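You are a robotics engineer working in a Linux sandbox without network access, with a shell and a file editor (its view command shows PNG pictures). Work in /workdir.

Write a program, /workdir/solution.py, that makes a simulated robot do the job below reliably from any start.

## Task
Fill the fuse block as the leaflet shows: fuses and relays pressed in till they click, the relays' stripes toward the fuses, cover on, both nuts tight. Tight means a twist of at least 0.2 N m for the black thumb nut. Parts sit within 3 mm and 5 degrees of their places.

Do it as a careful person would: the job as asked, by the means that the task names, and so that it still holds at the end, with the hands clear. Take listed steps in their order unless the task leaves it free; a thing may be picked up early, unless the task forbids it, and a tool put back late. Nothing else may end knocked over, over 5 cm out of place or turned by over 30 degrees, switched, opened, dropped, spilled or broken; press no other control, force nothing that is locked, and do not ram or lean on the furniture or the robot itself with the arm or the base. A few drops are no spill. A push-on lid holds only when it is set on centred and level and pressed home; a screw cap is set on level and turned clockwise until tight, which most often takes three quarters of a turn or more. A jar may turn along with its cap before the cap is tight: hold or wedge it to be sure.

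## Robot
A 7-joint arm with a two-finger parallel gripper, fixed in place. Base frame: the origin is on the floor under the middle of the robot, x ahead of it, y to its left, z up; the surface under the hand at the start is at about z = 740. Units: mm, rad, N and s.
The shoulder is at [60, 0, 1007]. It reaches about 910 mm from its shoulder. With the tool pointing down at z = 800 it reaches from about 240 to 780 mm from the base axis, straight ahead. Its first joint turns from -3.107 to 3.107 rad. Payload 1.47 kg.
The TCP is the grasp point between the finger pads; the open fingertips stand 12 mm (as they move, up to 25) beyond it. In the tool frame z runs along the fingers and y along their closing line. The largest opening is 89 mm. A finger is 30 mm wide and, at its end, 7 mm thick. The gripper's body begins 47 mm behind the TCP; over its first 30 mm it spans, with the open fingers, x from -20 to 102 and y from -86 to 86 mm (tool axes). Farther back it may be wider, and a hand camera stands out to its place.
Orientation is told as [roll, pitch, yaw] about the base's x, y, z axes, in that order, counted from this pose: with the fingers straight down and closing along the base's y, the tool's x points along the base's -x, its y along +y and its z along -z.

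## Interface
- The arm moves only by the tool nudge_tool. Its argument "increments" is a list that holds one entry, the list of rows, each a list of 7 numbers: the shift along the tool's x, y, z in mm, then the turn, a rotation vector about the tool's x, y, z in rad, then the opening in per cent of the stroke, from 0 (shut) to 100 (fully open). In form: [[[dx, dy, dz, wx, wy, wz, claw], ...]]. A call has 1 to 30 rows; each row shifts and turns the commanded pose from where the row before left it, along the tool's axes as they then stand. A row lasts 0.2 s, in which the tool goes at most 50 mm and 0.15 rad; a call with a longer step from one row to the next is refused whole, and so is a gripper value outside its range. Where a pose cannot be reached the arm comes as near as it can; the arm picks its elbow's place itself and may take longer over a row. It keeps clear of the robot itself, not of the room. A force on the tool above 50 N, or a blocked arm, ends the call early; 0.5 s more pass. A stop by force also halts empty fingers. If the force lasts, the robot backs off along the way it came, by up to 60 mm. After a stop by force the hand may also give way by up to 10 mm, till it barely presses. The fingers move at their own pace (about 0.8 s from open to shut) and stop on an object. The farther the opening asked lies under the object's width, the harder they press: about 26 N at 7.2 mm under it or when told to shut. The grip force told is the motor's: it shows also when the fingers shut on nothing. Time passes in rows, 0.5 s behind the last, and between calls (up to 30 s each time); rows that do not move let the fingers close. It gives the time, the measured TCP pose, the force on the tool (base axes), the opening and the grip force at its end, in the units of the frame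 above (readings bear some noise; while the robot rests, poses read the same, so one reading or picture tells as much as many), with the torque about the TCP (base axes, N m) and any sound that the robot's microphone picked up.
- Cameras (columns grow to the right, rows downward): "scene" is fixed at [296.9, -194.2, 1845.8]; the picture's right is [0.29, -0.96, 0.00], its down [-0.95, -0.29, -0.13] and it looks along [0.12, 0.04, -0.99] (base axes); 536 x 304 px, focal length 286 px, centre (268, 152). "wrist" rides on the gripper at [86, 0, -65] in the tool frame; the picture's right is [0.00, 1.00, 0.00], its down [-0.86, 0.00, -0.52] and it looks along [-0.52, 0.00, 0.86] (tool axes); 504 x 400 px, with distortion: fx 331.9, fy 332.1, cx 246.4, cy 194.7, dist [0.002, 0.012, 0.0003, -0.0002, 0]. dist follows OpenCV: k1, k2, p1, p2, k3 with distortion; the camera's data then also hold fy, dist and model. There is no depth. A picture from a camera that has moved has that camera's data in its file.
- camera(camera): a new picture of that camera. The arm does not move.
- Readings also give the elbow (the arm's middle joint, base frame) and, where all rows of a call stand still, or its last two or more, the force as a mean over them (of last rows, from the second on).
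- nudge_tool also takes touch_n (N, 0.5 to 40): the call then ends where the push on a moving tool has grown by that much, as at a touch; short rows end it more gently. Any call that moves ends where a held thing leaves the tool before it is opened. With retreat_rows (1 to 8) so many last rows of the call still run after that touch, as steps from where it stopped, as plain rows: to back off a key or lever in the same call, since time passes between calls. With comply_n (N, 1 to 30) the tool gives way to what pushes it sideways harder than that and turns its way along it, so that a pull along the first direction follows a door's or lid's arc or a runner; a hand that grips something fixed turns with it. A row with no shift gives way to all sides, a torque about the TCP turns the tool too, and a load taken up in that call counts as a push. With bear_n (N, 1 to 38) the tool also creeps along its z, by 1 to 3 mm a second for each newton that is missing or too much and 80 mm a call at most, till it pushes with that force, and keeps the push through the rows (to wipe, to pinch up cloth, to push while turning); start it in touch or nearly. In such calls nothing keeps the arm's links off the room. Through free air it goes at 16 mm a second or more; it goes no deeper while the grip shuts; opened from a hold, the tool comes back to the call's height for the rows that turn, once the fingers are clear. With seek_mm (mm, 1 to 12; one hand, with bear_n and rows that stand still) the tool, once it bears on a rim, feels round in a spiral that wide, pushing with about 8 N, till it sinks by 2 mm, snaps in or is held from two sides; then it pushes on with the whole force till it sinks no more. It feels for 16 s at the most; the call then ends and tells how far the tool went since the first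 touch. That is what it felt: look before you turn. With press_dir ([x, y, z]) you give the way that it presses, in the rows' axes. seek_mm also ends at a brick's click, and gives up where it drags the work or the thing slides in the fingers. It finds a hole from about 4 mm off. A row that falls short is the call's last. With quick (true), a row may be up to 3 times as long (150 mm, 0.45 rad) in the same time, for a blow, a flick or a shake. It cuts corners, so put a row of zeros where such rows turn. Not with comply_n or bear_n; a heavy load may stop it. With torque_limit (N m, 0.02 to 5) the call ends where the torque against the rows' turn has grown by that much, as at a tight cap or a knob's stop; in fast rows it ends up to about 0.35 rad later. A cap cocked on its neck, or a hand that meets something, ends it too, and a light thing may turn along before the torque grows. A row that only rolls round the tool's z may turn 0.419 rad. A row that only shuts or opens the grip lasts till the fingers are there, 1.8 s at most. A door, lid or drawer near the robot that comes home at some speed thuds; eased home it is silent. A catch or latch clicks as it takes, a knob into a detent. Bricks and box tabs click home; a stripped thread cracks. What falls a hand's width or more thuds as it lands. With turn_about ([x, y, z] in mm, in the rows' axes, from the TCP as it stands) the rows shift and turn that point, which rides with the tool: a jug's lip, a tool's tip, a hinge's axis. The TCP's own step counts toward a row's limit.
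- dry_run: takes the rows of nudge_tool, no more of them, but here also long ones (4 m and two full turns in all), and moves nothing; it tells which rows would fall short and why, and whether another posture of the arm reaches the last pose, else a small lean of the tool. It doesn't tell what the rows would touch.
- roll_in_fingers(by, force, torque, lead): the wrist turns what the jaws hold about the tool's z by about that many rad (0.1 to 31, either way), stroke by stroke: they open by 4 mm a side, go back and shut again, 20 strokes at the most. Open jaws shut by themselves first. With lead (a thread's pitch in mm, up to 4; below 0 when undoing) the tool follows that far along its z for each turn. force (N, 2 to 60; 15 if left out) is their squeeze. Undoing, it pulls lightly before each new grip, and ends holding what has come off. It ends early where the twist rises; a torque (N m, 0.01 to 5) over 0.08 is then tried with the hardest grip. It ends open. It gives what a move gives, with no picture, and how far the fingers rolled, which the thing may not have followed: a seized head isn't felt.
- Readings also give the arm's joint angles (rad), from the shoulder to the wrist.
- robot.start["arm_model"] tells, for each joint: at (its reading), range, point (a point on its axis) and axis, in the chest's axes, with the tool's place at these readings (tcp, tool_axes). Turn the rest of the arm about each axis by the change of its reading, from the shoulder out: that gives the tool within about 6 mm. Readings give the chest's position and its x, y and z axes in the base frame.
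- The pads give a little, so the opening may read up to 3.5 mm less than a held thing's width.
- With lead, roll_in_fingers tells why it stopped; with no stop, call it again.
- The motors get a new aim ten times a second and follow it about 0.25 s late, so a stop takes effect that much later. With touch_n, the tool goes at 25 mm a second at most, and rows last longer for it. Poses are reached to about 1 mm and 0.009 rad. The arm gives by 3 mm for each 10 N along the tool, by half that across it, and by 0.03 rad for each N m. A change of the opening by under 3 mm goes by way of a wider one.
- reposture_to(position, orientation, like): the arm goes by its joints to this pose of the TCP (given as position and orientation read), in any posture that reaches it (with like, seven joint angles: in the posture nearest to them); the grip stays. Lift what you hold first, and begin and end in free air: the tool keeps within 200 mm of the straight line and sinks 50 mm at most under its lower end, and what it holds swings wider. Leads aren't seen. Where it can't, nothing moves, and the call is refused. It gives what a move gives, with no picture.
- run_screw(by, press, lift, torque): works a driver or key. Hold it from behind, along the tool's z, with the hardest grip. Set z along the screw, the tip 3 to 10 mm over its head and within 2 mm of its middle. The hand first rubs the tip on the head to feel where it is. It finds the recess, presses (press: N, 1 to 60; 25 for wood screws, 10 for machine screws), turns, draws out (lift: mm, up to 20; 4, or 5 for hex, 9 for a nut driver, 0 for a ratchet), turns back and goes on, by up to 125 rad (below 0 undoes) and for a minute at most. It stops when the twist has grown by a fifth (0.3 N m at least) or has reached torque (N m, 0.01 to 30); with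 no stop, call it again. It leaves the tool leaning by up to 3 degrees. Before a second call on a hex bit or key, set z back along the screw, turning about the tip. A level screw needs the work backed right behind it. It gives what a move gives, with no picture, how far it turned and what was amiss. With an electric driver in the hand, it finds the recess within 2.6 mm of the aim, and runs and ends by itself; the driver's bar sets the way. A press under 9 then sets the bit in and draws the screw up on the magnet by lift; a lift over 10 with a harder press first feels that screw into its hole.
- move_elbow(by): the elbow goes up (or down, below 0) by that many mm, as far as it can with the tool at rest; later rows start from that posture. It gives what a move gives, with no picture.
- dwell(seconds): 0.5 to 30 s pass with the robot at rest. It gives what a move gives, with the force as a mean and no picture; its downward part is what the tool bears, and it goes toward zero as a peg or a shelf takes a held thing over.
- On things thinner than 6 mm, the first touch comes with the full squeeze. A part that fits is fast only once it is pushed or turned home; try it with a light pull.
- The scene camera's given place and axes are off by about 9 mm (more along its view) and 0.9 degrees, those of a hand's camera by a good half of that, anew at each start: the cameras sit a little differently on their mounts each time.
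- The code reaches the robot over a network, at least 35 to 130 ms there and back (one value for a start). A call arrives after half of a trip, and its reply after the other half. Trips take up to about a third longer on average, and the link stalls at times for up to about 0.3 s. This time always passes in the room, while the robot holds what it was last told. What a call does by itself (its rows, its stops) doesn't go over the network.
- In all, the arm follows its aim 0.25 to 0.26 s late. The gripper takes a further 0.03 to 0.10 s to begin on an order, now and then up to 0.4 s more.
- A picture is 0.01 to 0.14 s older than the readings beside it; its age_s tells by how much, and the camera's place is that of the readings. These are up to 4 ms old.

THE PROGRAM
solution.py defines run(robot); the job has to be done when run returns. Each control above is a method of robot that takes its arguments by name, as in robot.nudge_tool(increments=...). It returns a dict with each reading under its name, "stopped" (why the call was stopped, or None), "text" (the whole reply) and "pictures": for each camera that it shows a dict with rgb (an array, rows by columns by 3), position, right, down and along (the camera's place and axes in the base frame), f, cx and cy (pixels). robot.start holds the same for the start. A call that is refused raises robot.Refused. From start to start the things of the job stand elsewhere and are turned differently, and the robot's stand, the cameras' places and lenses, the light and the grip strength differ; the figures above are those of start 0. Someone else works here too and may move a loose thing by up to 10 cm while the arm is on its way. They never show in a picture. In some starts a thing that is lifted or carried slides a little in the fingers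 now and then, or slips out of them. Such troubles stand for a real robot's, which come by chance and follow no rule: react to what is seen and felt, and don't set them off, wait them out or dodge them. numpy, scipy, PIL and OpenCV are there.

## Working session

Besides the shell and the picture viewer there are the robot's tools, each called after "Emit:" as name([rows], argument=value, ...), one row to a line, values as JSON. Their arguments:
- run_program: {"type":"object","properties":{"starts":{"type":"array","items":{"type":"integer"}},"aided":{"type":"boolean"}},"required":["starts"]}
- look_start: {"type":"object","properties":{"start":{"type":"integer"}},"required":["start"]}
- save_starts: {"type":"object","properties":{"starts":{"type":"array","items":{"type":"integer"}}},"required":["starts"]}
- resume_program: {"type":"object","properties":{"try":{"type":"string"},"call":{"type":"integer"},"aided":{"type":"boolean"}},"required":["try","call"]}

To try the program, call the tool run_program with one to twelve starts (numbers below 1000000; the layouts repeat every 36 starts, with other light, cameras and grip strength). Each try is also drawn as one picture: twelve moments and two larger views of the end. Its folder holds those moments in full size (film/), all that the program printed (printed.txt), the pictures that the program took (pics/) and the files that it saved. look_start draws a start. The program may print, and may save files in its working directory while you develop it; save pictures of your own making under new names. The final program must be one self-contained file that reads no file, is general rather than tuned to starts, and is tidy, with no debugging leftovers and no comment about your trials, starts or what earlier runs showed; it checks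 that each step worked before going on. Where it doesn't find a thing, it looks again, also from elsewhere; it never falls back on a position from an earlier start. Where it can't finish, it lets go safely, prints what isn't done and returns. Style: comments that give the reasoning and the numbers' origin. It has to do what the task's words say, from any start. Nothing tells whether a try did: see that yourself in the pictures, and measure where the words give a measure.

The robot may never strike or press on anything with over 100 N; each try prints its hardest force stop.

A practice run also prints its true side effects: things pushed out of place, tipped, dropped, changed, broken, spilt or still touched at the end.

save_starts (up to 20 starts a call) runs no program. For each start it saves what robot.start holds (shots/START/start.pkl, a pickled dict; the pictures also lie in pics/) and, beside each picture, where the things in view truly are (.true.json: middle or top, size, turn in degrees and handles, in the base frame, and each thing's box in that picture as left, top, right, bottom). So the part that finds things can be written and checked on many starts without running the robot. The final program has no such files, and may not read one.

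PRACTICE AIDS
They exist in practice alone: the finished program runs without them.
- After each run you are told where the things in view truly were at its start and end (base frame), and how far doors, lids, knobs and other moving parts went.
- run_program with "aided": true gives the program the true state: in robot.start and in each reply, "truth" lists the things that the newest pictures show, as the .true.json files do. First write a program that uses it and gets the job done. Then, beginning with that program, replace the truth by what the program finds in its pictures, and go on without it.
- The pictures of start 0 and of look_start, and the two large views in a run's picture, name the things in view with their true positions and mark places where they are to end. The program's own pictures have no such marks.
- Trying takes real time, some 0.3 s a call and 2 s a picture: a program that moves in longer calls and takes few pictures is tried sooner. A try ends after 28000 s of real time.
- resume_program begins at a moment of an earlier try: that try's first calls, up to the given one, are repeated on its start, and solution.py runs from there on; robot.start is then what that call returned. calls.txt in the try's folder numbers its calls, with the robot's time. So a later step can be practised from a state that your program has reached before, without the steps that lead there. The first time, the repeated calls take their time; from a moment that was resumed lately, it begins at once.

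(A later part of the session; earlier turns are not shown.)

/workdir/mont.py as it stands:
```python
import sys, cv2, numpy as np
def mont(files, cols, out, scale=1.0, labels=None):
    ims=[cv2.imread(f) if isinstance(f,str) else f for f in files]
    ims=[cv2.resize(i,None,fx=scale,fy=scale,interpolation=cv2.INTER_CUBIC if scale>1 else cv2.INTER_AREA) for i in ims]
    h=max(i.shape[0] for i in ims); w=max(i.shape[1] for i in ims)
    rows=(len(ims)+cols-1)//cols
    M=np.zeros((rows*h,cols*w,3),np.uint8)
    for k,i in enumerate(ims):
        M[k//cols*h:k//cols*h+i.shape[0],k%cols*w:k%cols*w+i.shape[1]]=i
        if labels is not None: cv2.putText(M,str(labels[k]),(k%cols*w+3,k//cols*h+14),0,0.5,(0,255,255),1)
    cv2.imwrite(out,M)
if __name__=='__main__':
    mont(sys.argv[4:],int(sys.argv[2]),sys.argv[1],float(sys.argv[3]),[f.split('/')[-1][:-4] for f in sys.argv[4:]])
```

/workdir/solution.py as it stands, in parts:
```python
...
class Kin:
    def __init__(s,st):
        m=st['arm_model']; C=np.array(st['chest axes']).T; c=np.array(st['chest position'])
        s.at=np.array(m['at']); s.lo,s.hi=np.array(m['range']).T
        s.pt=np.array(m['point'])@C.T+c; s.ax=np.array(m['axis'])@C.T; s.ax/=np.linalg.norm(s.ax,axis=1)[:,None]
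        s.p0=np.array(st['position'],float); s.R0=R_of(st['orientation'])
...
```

```bash
cd /workdir; D=$(ls -d runs/*|tail -1); cat $D/printed.txt | cut -c1-420; python3 mont.py tmp/a.png 4 0.9 $(ls $D/pics/*wrist.png | tail -n +2)
```

```text
grip [ 366.6 -161.8  792.2] e [-0.4 -0.8  0.2] F [0.05, 0.07, -0.15] M [-0.04, 0.03, -0.03] g 28.2 26.0 
11
above [597.3 -56.6 836.9] e [-0.4 -0.6 -0.3] F [-0.6, 0.7, 0.4] M [0.0, 0.02, 0.02] g 28.2 25.9 
1
in [597.9 -56.1 826.4] e [ 0.2 -0.1  0.2] F [0.0, 0.1, 0.3] M [0.02, 0.03, -0.02] g 28.2 26.0 
d9.3 [597.9 -56.1 824.9] e [ 0.2 -0.1 -0.3] F [0.04, 0.09, -0.12] M [-0.01, 0.0, -0.01] g 28.2 26.4 
d10.2 [598.1 -56.4 824. ] e [ 0.4 -0.4 -0.2] F [0.02, 0.18, 0.63] M [0.01, -0.02, 0.02] g 28.2 26.4 
d10.2 [598.2 -56.4 824. ] e [ 0.5 -0.4  0.8] F [-0.7, 0.09, 2.28] M [0.0, 0.0, -0.02] g 28.2 26.1 
d10.2 [598.2 -56.3 824. ] e [ 0.5 -0.2  1.8] F [-0.43, -0.66, 4.24] M [-0.04, 0.03, -0.02] g 28.2 25.6 
d10.2 [598.3 -56.3 824. ] e [ 0.6 -0.2  2.8] F [-1.29, -0.74, 5.33] M [-0.03, 0.07, 0.0] g 28.2 25.8 
d10.2 [598.4 -56.2 824. ] e [ 0.7 -0.2  3.8] F [-2.02, -0.91, 7.26] M [0.01, 0.12, -0.02] g 28.2 26.5 
d10.2 [598.5 -56.2 824. ] e [ 0.8 -0.2  4.8] F [-3.67, -0.88, 9.09] M [0.01, 0.15, -0.02] g 28.2 26.1 
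d10.2 [598.6 -56.1 824. ] e [ 0.9 -0.1  5.8] F [-5.28, 0.24, 11.29] M [0.02, 0.23, 0.0] g 28.2 25.5 
d10.2 [598.6 -56.1 824. ] e [ 0.9 -0.1  6.8] F [-5.54, -0.73, 12.8] M [0.0, 0.31, 0.01] g 28.2 25.7 
d10.2 [598.6 -56.1 824. ] e [ 0.9 -0.1  7.8] F [-6.41, -0.28, 14.5] M [0.05, 0.31, 0.0] g 28.2 26.0 
d10.2 [598.7 -56.1 824. ] e [ 1.  -0.1  8.8] F [-6.49, -0.58, 14.31] M [-0.02, 0.36, 0.0] g 28.2 26.2 
d10.2 [598.7 -56.1 824. ] e [ 1.  -0.1  9.8] F [-7.45, -0.33, 16.29] M [0.04, 0.38, -0.01] g 28.2 25.6 
d10.2 [598.8 -56.1 824. ] e [ 1.1 -0.1 10.8] F [-8.0, -0.53, 18.03] M [0.01, 0.37, -0.01] g 28.2 25.7 
d10.3 [598.8 -56.1 823.9] e [ 1.1 -0.1 11.7] F [-7.41, -0.09, 18.87] M [0.04, 0.35, -0.03] g 28.2 26.3 
d10.3 [598.9 -56.2 823.9] e [ 1.2 -0.2 12.7] F [-8.14, -0.01, 21.02] M [0.01, 0.41, -0.02] g 28.2 25.8 
d10.4 [599.1 -56.2 823.8] e [ 1.4 -0.2 13.6] F [-8.36, 0.06, 22.08] M [0.03, 0.39, 0.01] g 28.2 26.1 
d10.6 [599.2 -56.3 823.6] e [ 1.5 -0.2 14.4] F [-9.42, 0.61, 23.79] M [0.05, 0.47, 0.0] g 28.2 25.6 
d10.6 [599.2 -56.4 823.6] e [ 1.5 -0.4 15.4] F [-8.59, 0.81, 24.78] M [0.07, 0.4, 0.0] g 28.2 26.0 
d10.8 [599.7 -56.4 823.4] e [ 2.  -0.4 16.2] F [-10.65, 0.01, 27.16] M [0.06, 0.5, -0.04] g 28.5 26.1 
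d10.7 [599.7 -56.3 823.5] e [ 2.  -0.2 17.3] F [-10.38, -0.05, 26.94] M [0.06, 0.56, -0.01] g 28.5 25.6 
d12.0 [599.7 -56.5 822.2] e [ 2.  -0.5 17. ] F [-10.39, 0.73, 28.05] M [0.02, 0.52, 0.01] g 28.5 25.9 
d12.6 [599.6 -56.6 821.6] e [ 1.9 -0.6 17.4] F [-10.52, 0.41, 27.41] M [0.03, 0.53, -0.01] g 28.5 25.5 
d14.5 [599.4 -56.5 819.7] e [ 1.7 -0.5 16.5] F [-11.53, 0.4, 27.62] M [0.05, 0.54, 0.0] g 27.9 26.1 
d14.9 [599.3 -56.5 819.3] e [ 1.6 -0.5 17.1] F [-11.68, -0.08, 27.83] M [0.03, 0.54, 0.01] g 27.9 26.0 
d17.5 [599.4 -56.7 816.7] e [ 1.7 -0.7 15.5] F [-12.8, -0.32, 27.62] M [0.0, 0.59, 0.05] g 27.9 26.2 
d18.6 [599.  -56.6 815.6] e [ 1.3 -0.6 15.4] F [-13.2, -0.33, 27.64] M [0.02, 0.57, 0.02] g 27.9 25.9 
d19.8 [599.  -56.5 814.4] e [ 1.3 -0.5 15.2] F [-13.32, -0.3, 27.48] M [0.03, 0.53, 0.02] g 27.9 26.5 
d20.9 [598.9 -56.6 813.3] e [ 1.2 -0.6 15.1] F [-13.17, -0.67, 27.69] M [0.1, 0.52, -0.03] g 27.9 25.4 
d21.9 [598.9 -56.5 812.3] e [ 1.2 -0.5 15.1] F [-13.59, -0.55, 27.12] M [0.04, 0.54, 0.0] g 27.9 26.0 
d22.9 [601.9 -56.5 811.3] e [ 4.2 -0.5 15.1] F [-7.62, -0.56, 24.83] M [0.03, 0.28, 0.02] g 27.9 26.2 
depth 22.90000000000009
sync [601.9 -56.5 811.3] e [0. 0. 0.] F [-6.59, -0.08, 24.39] M [0.04, 0.31, -0.01] g 27.9 25.9 
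open [602.2 -56.3 811.2] e [ 0.3  0.2 -0.1] F [0.24, 0.04, 0.11] M [0.0, 0.01, -0.02] g 39.7 0.0 
grip [ 374.8 -296.8  791.6] e [ 0.8 -0.8 -0.4] F [0.17, -0.18, 0.16] M [0.0, -0.02, -0.03] g 28.2 25.6 
11
above [ 598.9 -180.8  836.3] e [ 0.2  0.2 -0.3] F [-0.2, -0.4, -0.2] M [-0.01, 0.0, 0.04] g 28.2 26.4 
4
in [ 598.6 -180.9  825.5] e [-0.1  0.2 -0.1] F [0.1, 0.4, -0.8] M [0.01, 0.01, -0.01] g 28.2 25.6 
seek [ 598.2 -178.9  823.5] e [-0.5  2.2 -2.1] F [-0.75, -0.82, 7.53] M [0.01, 0.09, 0.02] g 28.2 26.3 {'the tool went since the first touch': '[-0.7, 1.9, 0.0]'}
t: 128.2
position: [598.2, -178.9, 823.5]
orientation: [-0.003, -0.002, 0.279]
wrist_force: [-2.4, -1.2, 9.2]
mean force: [-0.75, -0.82, 7.53]
moment: [0.01, 0.09, 0.02]
finger_gap: 28.2
finger_force: 26.3
joint angles: [1.838, -1.595, -1.395, 1.709, -1.574, 1.747, -3.018]
elbow: [185.0, -270.6, 1008.4]
joints allow a turn about the tool's z of: [6.109, 0.0]
the tool went since the first touch: [-0.7, 1.9, 0.0]
chest position: [-0.3, 0.1, 1007.1]
chest axes: [[1.0, 0.0, 0.0002], [0.0, 1.0, 0.0], [-0.0002, 0.0, 1.0]]
depth 10.100000000000023
sync [ 598.3 -178.9  823.5] e [0.1 0.  0. ] F [-2.26, -1.63, 8.85] M [-0.01, 0.08, 0.04] g 28.2 25.4 
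open [ 598.2 -179.   823.6] e [ 0.  -0.1  0.1] F [-0.16, -0.15, 0.15] M [0.01, 0.0, 0.03] g 39.9 0.0 
```

View /workdir/tmp/a.png

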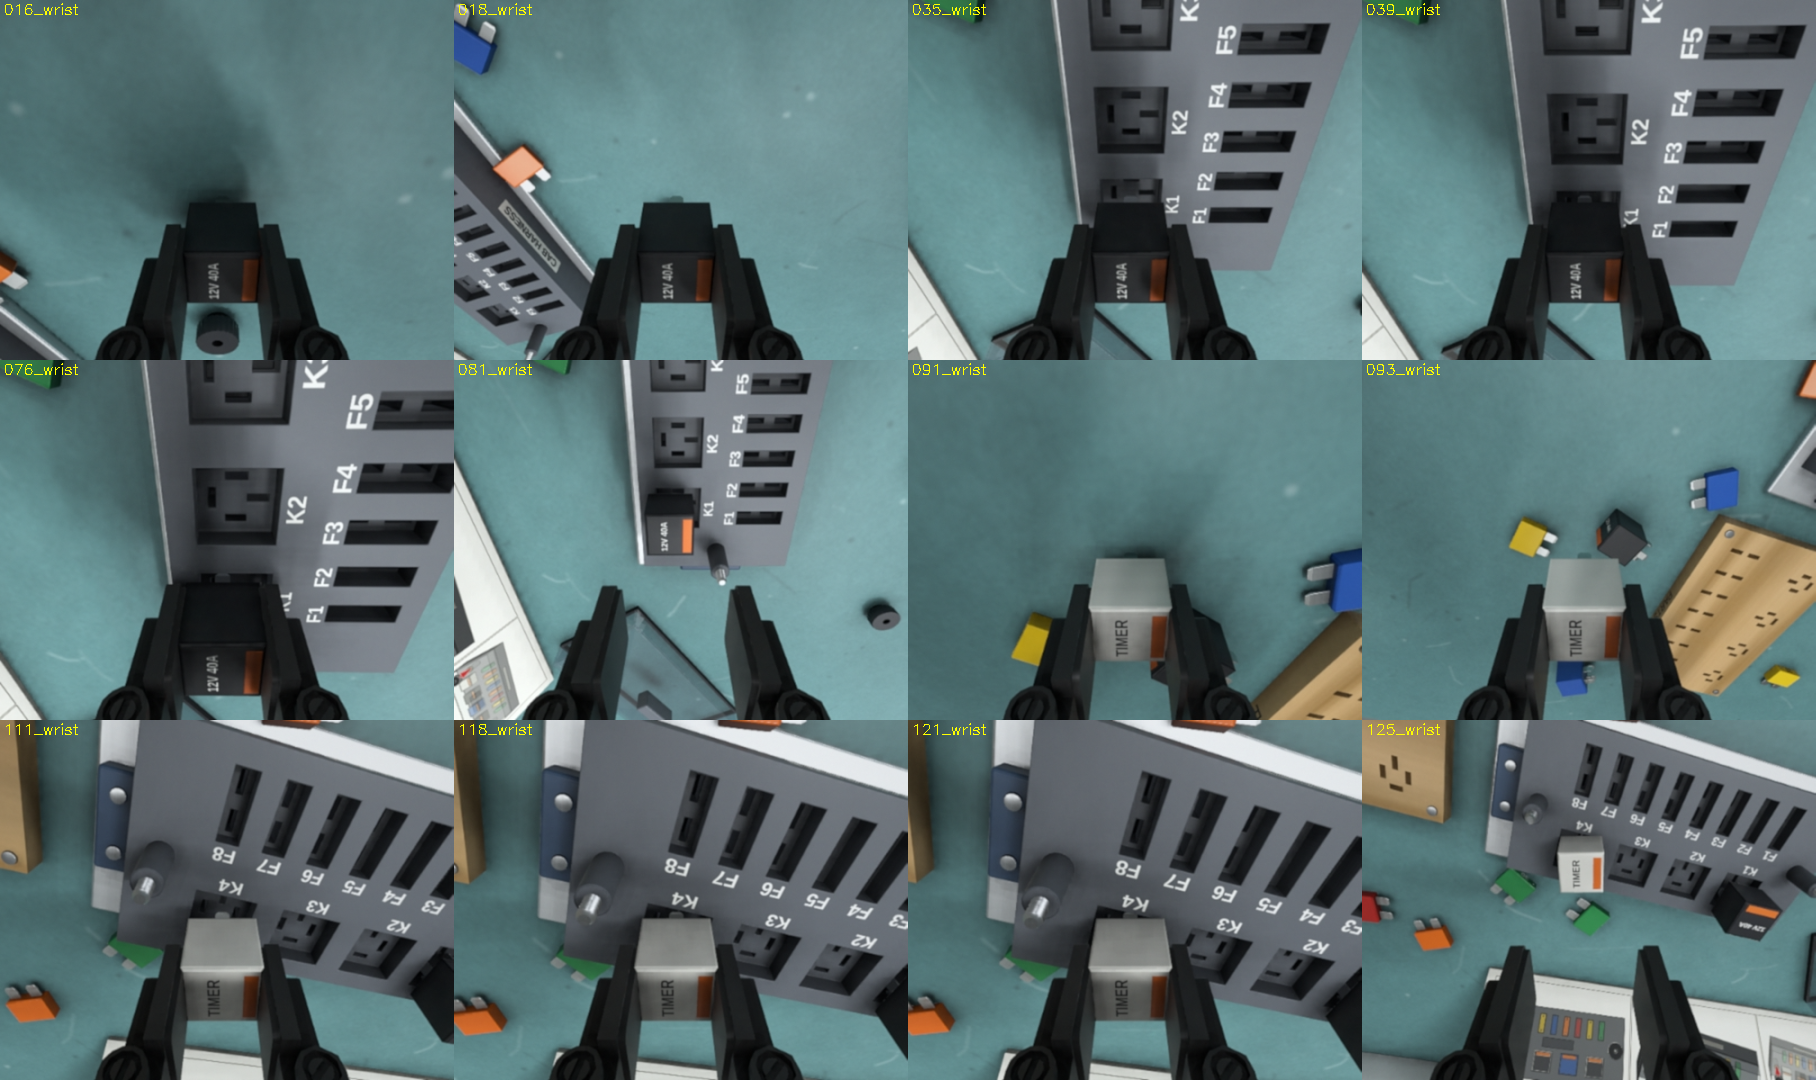

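```bash
cd /workdir
mkdir -p src; cat > src/10_base.py <<'E'
import itertools

import cv2
import numpy as np
from scipy.optimize import least_squares
from scipy.spatial.transform import Rotation

# ---------------------------------------------------------------- geometry

EX, EY, EZ = np.eye(3)
TOOL_DOWN = np.diag([-1.0, 1.0, -1.0])  # the tool's axes at orientation [0, 0, 0]


def rot(vector):
    return Rotation.from_rotvec(np.asarray(vector, float)).as_matrix()


def rotvec(matrix):
    return Rotation.from_matrix(matrix).as_rotvec()


def unit(v):
    return v / np.maximum(np.linalg.norm(v, axis=-1, keepdims=True), 1e-9)


def heading(angle):
    return np.array([np.cos(angle), np.sin(angle), 0.0])


def bearing(v):
    return np.arctan2(v[1], v[0])


class Pose:
    """A place p and axes R; `a @ b` chains poses, `a(points)` carries points."""

    def __init__(self, p=(0, 0, 0), R=None):
        self.p = np.array(p, float)
        self.R = np.eye(3) if R is None else np.array(R, float)

    def __call__(self, points):
        return np.asarray(points, float) @ self.R.T + self.p

    def __matmul__(self, other):
        return Pose(self(other.p), self.R @ other.R)

    def inv(self):
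        return Pose(-self.p @ self.R, self.R.T)

    def shifted(self, by):
        return Pose(self.p + by, self.R)

    def nudged(self, step):
        """Shifted by step[:3] and turned about its own origin by step[3:] (outer axes)."""
        return Pose(self.p + step[:3], rot(step[3:]) @ self.R)

    def angle_to(self, other):
        return np.linalg.norm(rotvec(self.R.T @ other.R))


def flat(x, y, z, yaw):
    return Pose((x, y, z), rot(EZ * yaw))


class Boxes:
    """A set of boxes, each with its middle, half sizes and axes."""

    def __init__(self, middles=(), halves=(), axes=None):
        self.c = np.array(middles, float).reshape(-1, 3)
        self.h = np.array(halves, float).reshape(-1, 3)
        self.R = np.tile(np.eye(3), (len(self.c), 1, 1)) if axes is None else axes

    @staticmethod
    def spanning(*spans):
        """Boxes from rows of (x0, x1, y0, y1, z0, z1)."""
        s = np.array(spans, float).reshape(-1, 3, 2)
        return Boxes(s.mean(2), np.abs(s[..., 1] - s[..., 0]) / 2)

    def __add__(self, other):
        return Boxes(np.r_[self.c, other.c], np.r_[self.h, other.h], np.r_[self.R, other.R])

    def __getitem__(self, which):
        return Boxes(self.c[which], self.h[which], self.R[which].reshape(-1, 3, 3))

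    def __len__(self):
        return len(self.c)

    def at(self, pose):
        return Boxes(pose(self.c), self.h, pose.R @ self.R)

    def grown(self, by):
        return Boxes(self.c, np.maximum(self.h + by, 0.01), self.R)

    def near(self, point, reach):
        return self[self.distances(np.array([point]))[:, 0] < reach]

    def distances(self, points):
        """Signed distances, one row for each box."""
        d = np.abs((points[None] - self.c[:, None]) @ self.R) - self.h[:, None]
        return np.linalg.norm(np.maximum(d, 0), axis=2) + np.minimum(d.max(2), 0)

    def distance(self, points):
        """Signed distance of each point to the nearest box."""
        flat_points = points.reshape(-1, 3)
        best = np.full(len(flat_points), 1e3)
        for k in range(len(self)):
            best = np.minimum(best, self[[k]].distances(flat_points)[0])
        return best.reshape(points.shape[:-1])

    def hide(self, points, eye):
        """Which points have a box between them and the eye."""
        hidden = np.zeros(points.shape[:-1], bool)
        for c, h, R in zip(self.c, self.h, self.R):
            origin = (eye - c) @ R
            ray = (points - eye) @ R + 1e-9
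            a, b = (-h - origin) / ray, (h - origin) / ray
            enter, leave = np.minimum(a, b).max(-1), np.maximum(a, b).min(-1)
            hidden |= (enter < leave) & (enter < 1) & (leave > 0)
        return hidden

    def corners(self):
        signs = np.array(list(itertools.product((-1, 1), repeat=3)))
        return self.c[:, None] + (signs * self.h[:, None]) @ self.R.transpose(0, 2, 1)

    def skin(self, spacing):
        """Points all over the boxes' faces."""
        out = []
        for c, h, R in zip(self.c, self.h, self.R):
            ticks = [np.linspace(-1, 1, int(np.ceil(2 * s / spacing)) + 1) for s in h]
            grid = np.stack(np.meshgrid(*ticks), -1).reshape(-1, 3)
            out.append(c + (grid[np.abs(grid).max(1) > 0.999] * h) @ R.T)
        return np.concatenate(out)


E
cat > src/20_hand.py <<'E'
# ---------------------------------------------------------------- the hand and the arm

STROKE = 89.0
CAMERA_AT = np.array([86.0, 0.0, -65.0])
CAMERA_ALONG = unit(np.array([-0.52, 0.0, 0.86]))


def tip_length(gap):
    """How far the fingertips stand beyond the TCP: they swing on 55 mm links
    (the curve fits touches on the table at gaps of 0, 30, 50 and 89 mm)."""
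    return np.sqrt(55.0 ** 2 - (gap / 2 - 8.7) ** 2) - 29.65


def finger_boxes(gap):
    """Both fingers in the tool frame: blade, rib on its back, link."""
    g, t = gap / 2, tip_length(gap)
    spans = []
    for s in (1, -1):
        spans += [(-16, 16, s * g, s * (g + 7), t - 43, t),
                  (-9, 9, s * (g + 7), s * (g + 12), t - 43, t - 10),
                  (-17, 17, s * g, s * (g + 22), t - 60, t - 40)]
    return Boxes.spanning(*spans)


def body_boxes(gap):
    """The rest of the hand, as the scene camera shows it from the side and the front."""
    links = 62 + gap * 0.3
    body = Boxes.spanning((-16, 16, -links, links, -92, tip_length(gap) - 58),
                          (-27, 27, -55, 55, -80, -46),
                          (-39, 39, -53, 53, -160, -80),
                          (-61, -30, -18, 18, -124, -84),
                          (-46, 46, -56, 56, -200, -155))
    camera = Boxes([(97, 0, -86), (60, 0, -112)], [(15, 15, 14), (36, 7, 7)],
                   np.array([rot(EY * -0.545)] * 2))
    return body + camera


class Kinematics:
    """The arm's chain from robot.start, for many postures at once."""

    def __init__(self, start):
        model = start["arm_model"]
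        chest = Pose(start["chest position"], np.transpose(start["chest axes"]))
        self.at = np.array(model["at"])
        self.low, self.high = np.transpose(model["range"])
        self.points = chest(model["point"])
        self.axes = unit(np.array(model["axis"]) @ chest.R.T)
        self.tool = chest @ Pose(model["tcp"], np.transpose(model["tool_axes"]))
        self.shoulder = self.points[0]

    def forward(self, q):
        """Tool places and axes, and the joints' places and axes."""
        R, t = np.tile(np.eye(3), (len(q), 1, 1)), np.zeros((len(q), 3))
        points, axes = [], []
        for j in range(7):
            points.append(R @ self.points[j] + t)
            axes.append(R @ self.axes[j])
            K = np.cross(np.eye(3), self.axes[j])
            a = (q[:, j] - self.at[j])[:, None, None]
            R = R @ (np.eye(3) + np.sin(a) * K + (1 - np.cos(a)) * (K @ K))
            t = points[-1] - R @ self.points[j]
        return R @ self.tool.p + t, R @ self.tool.R, np.stack(points, 1), np.stack(axes, 1)

    def refine(self, poses, q, rounds=30):
        """Damped least squares from postures q; the spare freedom keeps the elbow upright.
        Returns the postures and what they miss by (mm, with 300 mm to the radian)."""
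        p, R = np.array([a.p for a in poses]), np.array([a.R for a in poses])
        q = np.array(q, float)
        for k in range(rounds):
            tool_p, tool_R, points, axes = self.forward(q)
            miss = np.c_[(p - tool_p) / 300, rotvec(R @ tool_R.transpose(0, 2, 1))]
            Jt = np.concatenate([np.cross(axes, tool_p[:, None] - points) / 300, axes], 2)
            J = Jt.transpose(0, 2, 1)
            drift = np.zeros(q.shape + (1,))
            if k < rounds - 8:
                drift[:, 2, 0] = -0.3 * q[:, 2]
            step = drift + Jt @ np.linalg.solve(J @ Jt + 1e-3 * np.eye(6), miss[..., None] - J @ drift)
            step = step[..., 0] / np.maximum(1, np.abs(step).max(1) / 0.5)
            q = np.clip(q + step, self.low + 0.12, self.high - 0.12)
        return q, 300 * np.linalg.norm(miss, axis=1)

    def solve(self, poses):
        """For each pose a posture and its awkwardness (infinite if out of reach)."""
        seeds = []
        for pose in poses:
            swing = bearing(pose.p - 200 * pose.R[:, 2] - self.shoulder)
            roll = np.angle(np.exp(1j * (swing - bearing(pose.R[:, 0]))))
            seeds += [(swing, 0.3, 0, 1.6, 0, 1.2, np.clip(roll, -2.7, 2.7))]
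            side = np.sign(pose.R[:, 2] @ heading(swing + np.pi / 2))
            seeds += [(swing, 0.3, 0, 1.8, 1.2 * side, 0.9, np.clip(roll - side, -2.7, 2.7))]
        q, miss = self.refine([pose for pose in poses for _ in range(2)], seeds)
        cost = np.where(miss < 0.7, self.awkwardness(q), np.inf).reshape(-1, 2)
        best = cost.argmin(1)
        rows = np.arange(len(poses))
        return q.reshape(-1, 2, 7)[rows, best], cost[rows, best]

    @staticmethod
    def awkwardness(q):
        """Grows near a joint's end, a stretched elbow (joint 4 at 0) or a straight
        wrist (joint 6 at 0): there the arm swings its elbow or falls short."""
        a = np.abs(q)
        return (0.1 * a[:, 6] + 0.1 * a[:, 4] + 0.5 * a[:, 2] + 3 * np.maximum(a[:, 6] - 2.5, 0)
                + 2 * np.maximum(a[:, 4] - 2.0, 0) + 2 * np.maximum(0.5 - q[:, 3], 0)
                + 3 * np.maximum(q[:, 3] - 2.7, 0) + 3 * np.maximum(0.45 - q[:, 5], 0))

    def link_clearance(self, q, obstacles):
        """Room round the wrist, the forearm and the elbow, taken as balls."""
        tool_p, tool_R, joints, _ = self.forward(q)
        elbow, wrist, back = joints[:, 3], joints[:, 5], -tool_R[:, :, 2]
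        balls = [(tool_p + 225 * back, 52), (wrist, 72), (elbow, 75)]
        balls += [(wrist + f * (elbow - wrist), 62) for f in (0.25, 0.5, 0.75)]
        return np.min([obstacles.distance(c) - r for c, r in balls], 0)


class Trouble(Exception):
    """A step did not go as planned; the caller looks again and retries."""


class Arm:
    """Moves the tool by absolute poses and keeps the latest readings."""

    def __init__(self, robot):
        self.robot = robot
        self.kin = Kinematics(robot.start)
        self.opening = STROKE
        self.sounds = []
        self.note(robot.start)
        self.aim = self.pose

    def note(self, reply):
        self.reply = reply
        self.pose = Pose(reply["position"],
                         Rotation.from_euler("xyz", reply["orientation"]).as_matrix() @ TOOL_DOWN)
        self.q = np.array(reply["joint angles"])
        self.gap = reply["finger_gap"]
        self.force = np.array(reply.get("mean force", reply["wrist_force"]))
        self.sounds += [str(value) for key, value in reply.items() if "sound" in key or "heard" in key]
        self.cut_short = bool(reply["stopped"]) or "out of reach" in reply["text"]

    def move(self, *poses, pace=40.0, rest=1, **options):
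        """Straight lines through the poses at `pace` mm a row, then `rest` still rows.
        Tells whether the tool got there."""
        claw = float(np.clip(100 * self.opening / STROKE, 0, 100))
        rows = []
        for pose in poses:
            shift, turn = pose.p - self.aim.p, rotvec(self.aim.R.T @ pose.R)
            n = int(max(1, np.ceil(np.linalg.norm(shift) / pace), np.ceil(np.linalg.norm(turn) / 0.12)))
            rows += [[*(shift @ self.aim.R @ rot(turn * k / n) / n).tolist(), *(turn / n).tolist(), claw]
                     for k in range(n)]
            self.aim = pose
        rows += [[0.0] * 6 + [claw]] * rest
        for k in range(0, len(rows), 30):
            self.note(self.robot.nudge_tool(increments=[rows[k:k + 30]], **options))
            if self.cut_short:
                break
        if self.cut_short or "bear_n" in options:
            self.aim = self.pose
        return not self.cut_short

    def settle(self, pose, within=0.4, tries=6):
        """Goes to a pose in free air and works off the miss: the joints move in
        steps of about 1 mm at the tool, so each small correction lands anew."""
        arrived = self.move(pose, pace=20)
        for _ in range(tries):
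            miss = self.pose.p - pose.p
            if not arrived or np.linalg.norm(miss * (1, 1, 0.5)) < within:
                break
            turn = rotvec(self.pose.R @ pose.R.T)
            self.aim = pose.nudged(0.7 * np.r_[miss, turn * (np.linalg.norm(turn) > 0.006)])
            arrived = self.move(pose)
        return arrived

    def touch(self, direction, distance, force=3.0, pace=2.0):
        """Creeps along a direction till something pushes back; tells whether it did."""
        return not self.move(self.aim.shifted(distance * direction), pace=pace, rest=0, touch_n=force)

    def fingers(self, opening):
        self.opening = opening
        self.move(rest=2)

    def swing(self, q):
        """Goes to a posture by the joints."""
        p, R, _, _ = self.kin.forward(q[None])
        angles = Rotation.from_matrix(R[0] @ TOOL_DOWN).as_euler("xyz")
        try:
            self.note(self.robot.reposture_to(position=p[0].tolist(), orientation=angles.tolist(), like=q.tolist()))
            self.aim = self.pose if self.cut_short else Pose(p[0], R[0])
        except self.robot.Refused:
            self.move(Pose(p[0], R[0]))
        if self.cut_short:
            raise Trouble("the arm was held up on its way")


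E
cat > src/30_shapes.py <<'E'
# ---------------------------------------------------------------- the things (sizes measured in rectified pictures)

class Shape:
    """A part: a body with rounded edges about the origin, metal legs along -z."""

    def __init__(self, name, half, rounding, legs):
        self.name, self.half, self.rounding = name, np.array(half), rounding
        self.body = Boxes([(0, 0, 0)], [half])
        self.legs = legs
        self.boxes = self.body + legs
        self.foot = -legs.corners()[..., 2].min()  # from the body's middle to the legs' ends


FUSE = Shape("fuse", (14.6, 4.45, 10.8), 1.0,
             Boxes.spanning((4.4, 12.4, -0.8, 0.8, -23.5, -10.8), (-12.4, -4.4, -0.8, 0.8, -23.5, -10.8)))
RELAY = Shape("relay", (14, 14, 14), 1.0,
              Boxes.spanning((8.2, 9.8, -3.15, 3.15, -26.6, -14), (-11.2, -4.9, -0.8, 0.8, -26.6, -14),
                             (-3.15, 3.15, 7.6, 9.2, -26.6, -14), (-3.15, 3.15, -9.2, -7.6, -26.6, -14)))


E
cat > src/40_see.py <<'E'
# ---------------------------------------------------------------- pictures

class View:
    """A picture of the hand camera with the pose it was taken from."""

    def __init__(self, picture, tool, gap, mount):
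        self.rgb = picture["rgb"]
        self.image = self.rgb.astype(np.float32)
        axes = np.transpose([picture["right"], picture["down"], picture["along"]])
        self.told = Pose(picture["position"], Rotation.from_matrix(axes).as_matrix())
        self.focal = np.array([picture["f"], picture.get("fy", picture["f"])])
        self.centre = np.array([picture["cx"], picture["cy"]])
        self.dist = np.array(picture.get("dist", np.zeros(5)), float)
        self.tool, self.gap = tool, gap
        self.fingers = finger_boxes(gap).at(tool)
        self.remount(mount)

    def remount(self, mount):
        """mount: the camera's true pose in the frame that the robot tells."""
        self.camera = self.told @ mount
        self.eye = self.camera.p

    def project(self, points):
        v = (points - self.eye) @ self.camera.R
        depth = np.maximum(v[..., 2], 1.0)
        x, y = np.clip(v[..., 0] / depth, -3, 3), np.clip(v[..., 1] / depth, -3, 3)
        k1, k2, p1, p2, k3 = self.dist
        r = x * x + y * y
        gain = 1 + r * (k1 + r * (k2 + r * k3))
        return np.stack([x * gain + 2 * p1 * x * y + p2 * (r + 2 * x * x),
                         y * gain + 2 * p2 * x * y + p1 * (r + 2 * y * y)], -1) * self.focal + self.centre

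    def on_plane(self, pixels, z):
        """Where the rays through these pixels meet the level z."""
        K = np.array([[self.focal[0], 0, self.centre[0]], [0, self.focal[1], self.centre[1]], [0, 0, 1]])
        xy = cv2.undistortPoints(np.array(pixels, float).reshape(-1, 1, 2), K, self.dist)[:, 0]
        rays = np.c_[xy, np.ones(len(xy))] @ self.camera.R.T
        return self.eye + rays * ((z - self.eye[2]) / np.minimum(rays[:, 2], -1e-3))[:, None]

    def framed(self, pixels, border=3):
        size = np.array(self.rgb.shape[1::-1])
        return ((pixels > border) & (pixels < size - 1 - border)).all(-1)

    @staticmethod
    def sample(layer, pixels):
        """Bilinear values of a picture layer at pixels of any shape."""
        flat_pixels = pixels.reshape(-1, 2).astype(np.float32)
        count = len(flat_pixels)
        padded = np.zeros((count // 1000 + 1, 1000, 2), np.float32)  # remap takes no long rows
        padded.reshape(-1, 2)[:count] = flat_pixels
        values = cv2.remap(layer, padded, None, cv2.INTER_LINEAR, borderMode=cv2.BORDER_REPLICATE)
        return values.reshape((-1,) + layer.shape[2:])[:count].reshape(pixels.shape[:-1] + layer.shape[2:])

    def find_edges(self, points, tangents, outward, reach, layer=None):
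        """Looks up to `reach` pixels to either side of model edges for the picture's
        own. With a layer, for the place where that falls going outward; else for the
        sharpest change of colour. Returns edge pixels, their normals and strengths."""
        at = self.project(points)
        along = unit(self.project(points + 0.5 * tangents) - at)
        normal = along[:, ::-1] * (1, -1)
        normal *= np.where(((self.project(points + 0.5 * outward) - at) * normal).sum(1) < 0, -1, 1)[:, None]
        steps = np.arange(-reach - 1.5, reach + 1.6, 0.5)
        line = at[:, None] + steps[:, None] * normal[:, None]
        profile = sum(self.sample(self.image if layer is None else layer, line + s * along[:, None])
                      for s in (-1.2, 0, 1.2)) / 3
        slope = profile[:, :-4] - profile[:, 4:]
        slope = np.linalg.norm(slope, axis=2) if layer is None else np.maximum(slope, 0)
        steps = steps[2:-2]
        peak = (slope[:, 1:-1] >= slope[:, :-2]) & (slope[:, 1:-1] > slope[:, 2:])
        liking = slope[:, 1:-1] * peak * np.exp(-0.7 * (steps[1:-1] / reach) ** 2)
        k, rows = liking.argmax(1) + 1, np.arange(len(at))
        a, b, c = slope[rows, k - 1], slope[rows, k], slope[rows, k + 1]
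        offset = steps[k] + 0.25 * np.clip((a - c) / np.minimum(a - 2 * b + c, -1e-6), -1, 1)
        return at + offset[:, None] * normal, normal, b * (liking.max(1) > 0) * self.framed(at)


def box_outline(half, rounding, eye, spacing=2.5):
    """Points on the edges of a rounded box about the origin, as seen from `eye`:
    places, tangents, outward directions, and which lie on the silhouette."""
    out = []
    for axis in range(3):
        u, v = (axis + 1) % 3, (axis + 2) % 3
        length = half[axis] - rounding - 0.8
        if length < 1:
            continue
        ticks = np.linspace(-length, length, int(2 * length / spacing) + 2)
        for su, sv in itertools.product((-1, 1), repeat=2):
            nu, nv, tangent = su * np.eye(3)[u], sv * np.eye(3)[v], np.eye(3)[axis]
            core = nu * (half[u] - rounding) + nv * (half[v] - rounding)
            sight = unit((eye - core) * (1 - tangent))
            facing = (sight @ nu > 0, sight @ nv > 0)
            if not any(facing):
                continue
            rim = not all(facing)
            if not rim and min(sight @ nu, sight @ nv) < 0.2:
                continue  # too near the silhouette to be told from it
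            outward = np.cross(tangent, sight) if rim else unit(nu + nv)
            outward = outward * np.sign(outward @ (nu + nv))
            out += [np.r_[core + rounding * outward + t * tangent, tangent, outward, rim] for t in ticks]
    out = np.array(out).reshape(-1, 10)
    return out[:, :3], out[:, 3:6], out[:, 6:9], out[:, 9] > 0


E
cat > dev.py <<'E'

# ---- development helpers (not part of the final program)
import pickle, time
np.set_printoptions(suppress=True,precision=2,linewidth=200)
def down(yaw,pitch=0,roll=0): return rot(EZ*yaw)@rot([0,pitch,0])@rot([roll,0,0])@TOOL_DOWN
STD=('t','position','orientation','wrist_force','moment','finger_gap','finger_force','joint angles','text','pictures','truth','elbow','chest position','chest axes',"joints allow a turn about the tool's z of",'arm_model','mean force')
def fb(a,tag=''):
    d=a.reply; x={k:str(v)[:130] for k,v in d.items() if k not in STD and v is not None and not k.startswith('stopped in')}
    print(tag,a.pose.p,'e',a.pose.p-a.aim.p,'F',a.force,'M',d['moment'],'g',d['finger_gap'],d['finger_force'],x or '')
LOG=[]
def snap(a,name,mount):
    d=a.robot.camera(camera='wrist'); P=d['pictures']['wrist']
    LOG.append((name,a.pose.p,a.pose.R,a.gap,P,d.get('truth'))); return View(P,a.pose,a.gap,mount)
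def save(): pickle.dump(LOG,open('log.pkl','wb'))
def load(run,mount):
    return [(l[0],View(l[4],Pose(l[1],l[2]),l[3],mount),l[5]) for l in pickle.load(open(run+'/log.pkl','rb'))]
M0=Pose([0.293,-3.239,2.481],rot(np.array([-6.632,-2.175,0.744])/1000))
def hop(a,pose):
    q,c=a.kin.solve([pose]); assert np.isfinite(c[0]),'unreachable'
    n=int(np.abs(q[0]-a.q).max()/1.5)+1; q0=a.q.copy()
    for k in range(1,n+1): a.swing(q0+(q[0]-q0)*k/n)
    if np.abs(a.q-q[0]).max()>.1: print('posture differs',q[0],a.q)
def eye_pose(target,dist,R): return Pose(np.array(target)-R@(dist*CAMERA_ALONG+CAMERA_AT),R)
def truth_pose(t):
    y=np.radians(t['yaw']); c=np.array(t['centre'])
    if 'fuse' in t['name']:
        z=heading(y); R=np.transpose([np.cross(EZ,z),EZ,z]); return FUSE,Pose(c+z*6.35,R)
    if t['tilt']<10: return RELAY,flat(c[0],c[1],766.6,y+np.pi/2)
    z=heading(y-np.pi/2); return RELAY,Pose(c+z*6.3,np.transpose([np.cross(EZ,z),EZ,z]))
def draw(v,shape,pose,s=5,half=60,col=(0,0,255)):
    c=v.project(pose.p).astype(int); M=np.array([[s,0,-s*(c[0]-half)],[0,s,-s*(c[1]-half)]],float)
    im=cv2.warpAffine(v.rgb[...,::-1],M,(2*half*s,2*half*s),flags=cv2.INTER_CUBIC)
    eye=pose.inv()(v.eye)
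    for k in range(len(shape.boxes)):
        P,_,_,rim=box_outline(shape.boxes.h[k],shape.rounding*(k==0),eye-shape.boxes.c[k],1.5); P=P+shape.boxes.c[k]
        P=P[~shape.boxes.grown(-.6).hide(P,eye)]
        for u in v.project(pose(P)): cv2.circle(im,tuple((M@[*u,1]).round().astype(int).tolist()),1,col,-1)
    return im
E
cat > build.sh <<'E'
#!/bin/bash
# build.sh [extra files]: concatenates src into solution.py
cd /workdir; cat src/*.py > core.py; cat src/*.py "$@" > solution.py; cat src/*.py dev.py > cdev.py
E
chmod +x build.sh
cat > exp.py <<'E'
def run(robot):
    a=Arm(robot)
    T=[t for t in robot.start['truth']]
    hop(a,Pose([450,-100,1050],down(np.pi)))
    for xy in ((367,-161),(374,-296),(421,-327),(440,-515),(350,-357),(471,-268),(402,-81)):
        t=min(T,key=lambda t:np.hypot(t['centre'][0]-xy[0],t['centre'][1]-xy[1]))
        for yaw,pit in ((0,.3),(1.3,-.15),(-1.7,-.15),(-2.7,-.15)):
            try: hop(a,eye_pose(t['centre'],175,down(np.pi+yaw,pit)))
            except AssertionError: continue
            a.move(rest=2); snap(a,t,M0)
    hop(a,Pose([450,100,1000],down(np.pi)))
    for yaw,pit in ((0,.4),(1.5,0),(-1.5,0),(0,0),(1.5,.4)):
        hop(a,eye_pose([622,191,765],260,down(np.pi+yaw,pit))); a.move(rest=2); snap(a,'cover',M0)
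    for y in (-23,-215):
      for yaw,pit in ((0,.3),(1.5,-.3),(-1.5,-.3)):
        hop(a,eye_pose([570,y,800],200,down(np.pi+yaw,pit))); a.move(rest=2); snap(a,'stud',M0)
    save()
E
./build.sh dev.py exp.py; python3 -c "
from cdev import *
st=pickle.load(open('shots/0/start.pkl','rb')); K=Kinematics(st)
p,R,_,_=K.forward(np.array([st['joint angles']])); print(p,R)
t=time.time(); q,c=K.solve([Pose([r,0,790],down(y,pt)) for r in (300,500,750) for y in (0,1,2,3,4,5) for pt in (0,.6)]); print(time.time()-t); print(np.c_[q,c])
"
```

```text
[[ 462.44   21.87 1030.05]] [[[-1.  0.  0.]
  [ 0.  1. -0.]
  [-0. -0. -1.]]]
0.02745962142944336
[[ 0.23 -0.44 -0.31  3.04 -0.26  0.53 -2.93   inf]
 [-0.11  0.09  0.11  2.53 -0.01  1.12 -2.93   inf]
 [ 0.   -0.43 -0.    3.04  0.    0.52  2.14   inf]
 [ 0.31 -0.02 -0.    2.68 -0.44  1.01  2.78  1.17]
 [ 0.   -0.43 -0.    3.04  0.    0.52  1.14   inf]
 [ 0.38 -0.35  0.    3.04 -1.03  0.72  2.42   inf]
 [ 0.   -0.43 -0.    3.04  0.    0.52  0.14   inf]
 [-2.93 -1.9  -1.72  3.04 -0.39  2.99 -1.88   inf]
 [ 0.   -0.43 -0.    3.04  0.    0.52 -0.86   inf]
 [-0.31 -0.53  0.04  3.04  1.23  0.6  -2.23   inf]
 [ 0.   -0.43 -0.    3.04  0.    0.52 -1.86   inf]
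 [-0.37 -0.09 -0.    2.77  0.58  0.95 -2.69  1.1 ]
 [-0.31  0.22  0.3   2.36 -0.12  0.58 -2.93   inf]
 [-0.28  0.65  0.34  1.7  -0.17  1.43 -2.93   inf]
 [ 0.    0.21  0.    2.36  0.    0.57  2.14  0.21]
 [ 0.2   0.48 -0.    1.96 -0.45  1.19  2.62  0.66]
 [ 0.    0.21  0.    2.36  0.    0.57  1.14  0.11]
 [ 0.19  0.22  0.    2.41 -1.09  0.67  2.26  0.33]
 [ 0.    0.21  0.    2.36  0.    0.57  0.14  0.01]
 [ 0.14  0.24  0.    2.77  0.36 -0.47 -0.09  3.01]
 [ 0.    0.21  0.    2.36  0.    0.57 -0.86  0.09]
 [-0.11  0.17  0.    2.49  1.36  0.5  -2.21  0.36]
 [ 0.    0.21  0.    2.36  0.    0.57 -1.86  0.19]
 [-0.23  0.41 -0.    2.09  0.6   1.06 -2.5   0.31]
 [-0.18  1.02  0.32  1.05 -0.3   1.12 -2.93   inf]
 [-0.02  1.24  0.06  0.61 -0.05  1.87 -2.93   inf]
 [ 0.    0.99  0.    1.06  0.    1.1   2.14  0.21]
 [ 0.24  1.23 -0.22  0.69 -0.21  1.62  2.28   inf]
 [ 0.    0.99  0.    1.05  0.    1.1   1.14  0.11]
 [ 0.14  0.88  0.    1.36 -0.78  0.89  1.79  0.26]
 [ 0.    0.99  0.    1.05  0.    1.1   0.14  0.01]
 [-0.11  0.73  0.05  1.75 -0.86  0.09  0.9   1.28]
 [ 0.    0.99  0.    1.05  0.    1.1  -0.86  0.09]
 [-0.09  0.79 -0.01  1.54  0.89  0.64 -1.64  0.26]
 [ 0.    0.99  0.    1.05  0.    1.1  -1.86  0.19]
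 [-0.25  1.25  0.21  0.66  0.32  1.51 -2.08   inf]]
```

Emit:
run_program(starts=[0], aided=true)

```text
start 0: the program ran to its end; ended at 169 s after 142 calls; force stops 0; side effects: none; picture: runs/008_start0/film.png
truly, at the start (base frame, mm): clear cover middle [622.0, 191.0, 763.0], turned -58.0 degrees; black relay middle [367.0, -161.0, 760.0], turned -112.0 degrees; blue relay middle [440.0, -515.0, 754.0], turned -49.0 degrees; black relay middle [421.0, -327.0, 754.0], turned -92.0 degrees; white relay middle [374.0, -296.0, 760.0], turned 109.0 degrees; green blade fuse middle [673.0, -154.0, 744.0], turned 65.0 degrees; yellow blade fuse middle [350.0, -357.0, 744.0], turned 171.0 degrees; red blade fuse middle [717.0, -352.0, 744.0], turned -82.0 degrees; orange blade fuse middle [735.0, -297.0, 744.0], turned 24.0 degrees; blue blade fuse middle [471.0, -268.0, 744.0], turned 32.0 degrees; yellow blade fuse middle [673.0, -454.0, 744.0], turned 86.0 degrees; orange blade fuse middle [496.0, -172.0, 749.0], turned 0.0 degrees; green blade fuse middle [661.0, -228.0, 744.0], turned 147.0 degrees; black thumb nut middle [402.0, -81.0, 747.0], turned -126.0 degrees; black thumb nut middle [397.0, 77.0, 747.0], turned -104.0 degrees; leaflet middle [851.0, -21.0, 873.0], turned -87.0 degrees
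truly, at the end (base frame, mm): clear cover middle [622.0, 191.0, 763.0], turned -58.0 degrees; black relay middle [367.0, -161.0, 760.0], turned -112.0 degrees; blue relay middle [440.0, -515.0, 754.0], turned -49.0 degrees; black relay middle [421.0, -327.0, 754.0], turned -92.0 degrees; white relay middle [374.0, -296.0, 760.0], turned 109.0 degrees; green blade fuse middle [673.0, -154.0, 744.0], turned 65.0 degrees; yellow blade fuse middle [350.0, -357.0, 744.0], turned 171.0 degrees; blue blade fuse middle [471.0, -268.0, 744.0], turned 32.0 degrees; yellow blade fuse middle [673.0, -454.0, 744.0], turned 86.0 degrees; orange blade fuse middle [496.0, -172.0, 749.0], turned 0.0 degrees; green blade fuse middle [661.0, -228.0, 744.0], turned 147.0 degrees; black thumb nut middle [402.0, -81.0, 747.0], turned -126.0 degrees; black thumb nut middle [397.0, 77.0, 747.0], turned -104.0 degrees; leaflet middle [851.0, -21.0, 873.0], turned -87.0 degrees
posture differs [-0.84 -0.06 -0.    2.57  0.5   0.48 -1.27] [-0.63 -0.06 -0.21  2.57  0.48  0.47 -1.26]
posture differs [-0.67  0.01 -0.    2.44 -0.23  0.64 -1.79] [-0.54  0.01 -0.13  2.44 -0.23  0.64 -1.79]
posture differs [-0.85  0.03  0.    2.42  0.23  0.67  1.67] [-0.72  0.03 -0.12  2.42  0.23  0.67  1.68]
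```

```bash
cd /workdir; cat > fit0.py <<'E'
from cdev import *
from mont import mont
L=load('runs/008_start0',M0)
G={}
for n,v,_ in L:
    if isinstance(n,dict): G.setdefault(tuple(n['centre']),(n,[]))[1].append(v)
ims=[]
for key,(t,vs) in G.items():
    if 'nut' in t['name']: continue
    sh,pose=truth_pose(t); half=sh.half.astype(float).copy()
    for it,reach in enumerate((6,4,2.5,2,2)):
        obs=[]
        for v in vs:
            P,T,O,rim=box_outline(half,sh.rounding,pose.inv()(v.eye))
            W=pose(P); u,n,s=v.find_edges(W,T@pose.R.T,O@pose.R.T,reach)
            ok=(s>12)&~v.fingers.grown(2).hide(W,v.eye)
            obs.append((v,P[ok],u[ok],n[ok],rim[ok]))
        def f(x):
            q=pose.nudged(x[:6]*[1,1,1,.05,.05,.05]); return np.concatenate([((v.project(q(P*(1+x[6:]*(it>1)/half)))-u)*n).sum(1)*np.where(r,1,.5) for v,P,u,n,r in obs]+[x*.01])
        s=least_squares(f,np.zeros(9),loss='cauchy',f_scale=.5); pose=pose.nudged(s.x[:6]*[1,1,1,.05,.05,.05]); half+=s.x[6:]
    print(t['name'],t['centre'],len(vs),pose.p,pose.R[:,2],np.degrees(bearing(pose.R[:,0])).round(1),2*half,np.median(np.abs(s.fun)))
    ims+=[draw(v,sh,pose,4,55) for v in vs[:3]]
mont(ims[3:9]+ims[12:18],4,'tmp/a.png')
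E
python3 fit0.py
```

```text
black relay [367.0, -161.0, 760.0] 4 [ 367.65 -160.18  766.84] [0.   0.01 1.  ] -21.6 [27.98 27.79 28.36] 0.23032491266068605
white relay [374.0, -296.0, 760.0] 4 [ 374.32 -294.69  767.07] [0.01 0.   1.  ] -161.1 [28.51 27.95 28.32] 0.2620990971524808
black relay [421.0, -327.0, 754.0] 4 [ 415.9  -324.36  754.74] [-0.95  0.3  -0.01] -107.4 [27.81 28.6  28.95] 0.24576238471615203
blue relay [440.0, -515.0, 754.0] 4 [ 435.67 -516.91  754.53] [-0.85 -0.53 -0.01] -58.2 [28.16 28.57 28.8 ] 0.2611481505457646
yellow blade fuse [350.0, -357.0, 744.0] 4 [ 344.47 -355.07  745.21] [-0.99  0.16 -0.01] -99.3 [29.4   9.28 22.4 ] 0.2252227747037281
blue blade fuse [471.0, -268.0, 744.0] 4 [ 475.7  -263.92  745.33] [ 0.85  0.53 -0.01] 122.0 [29.41  9.37 22.25] 0.1894013307158153
```

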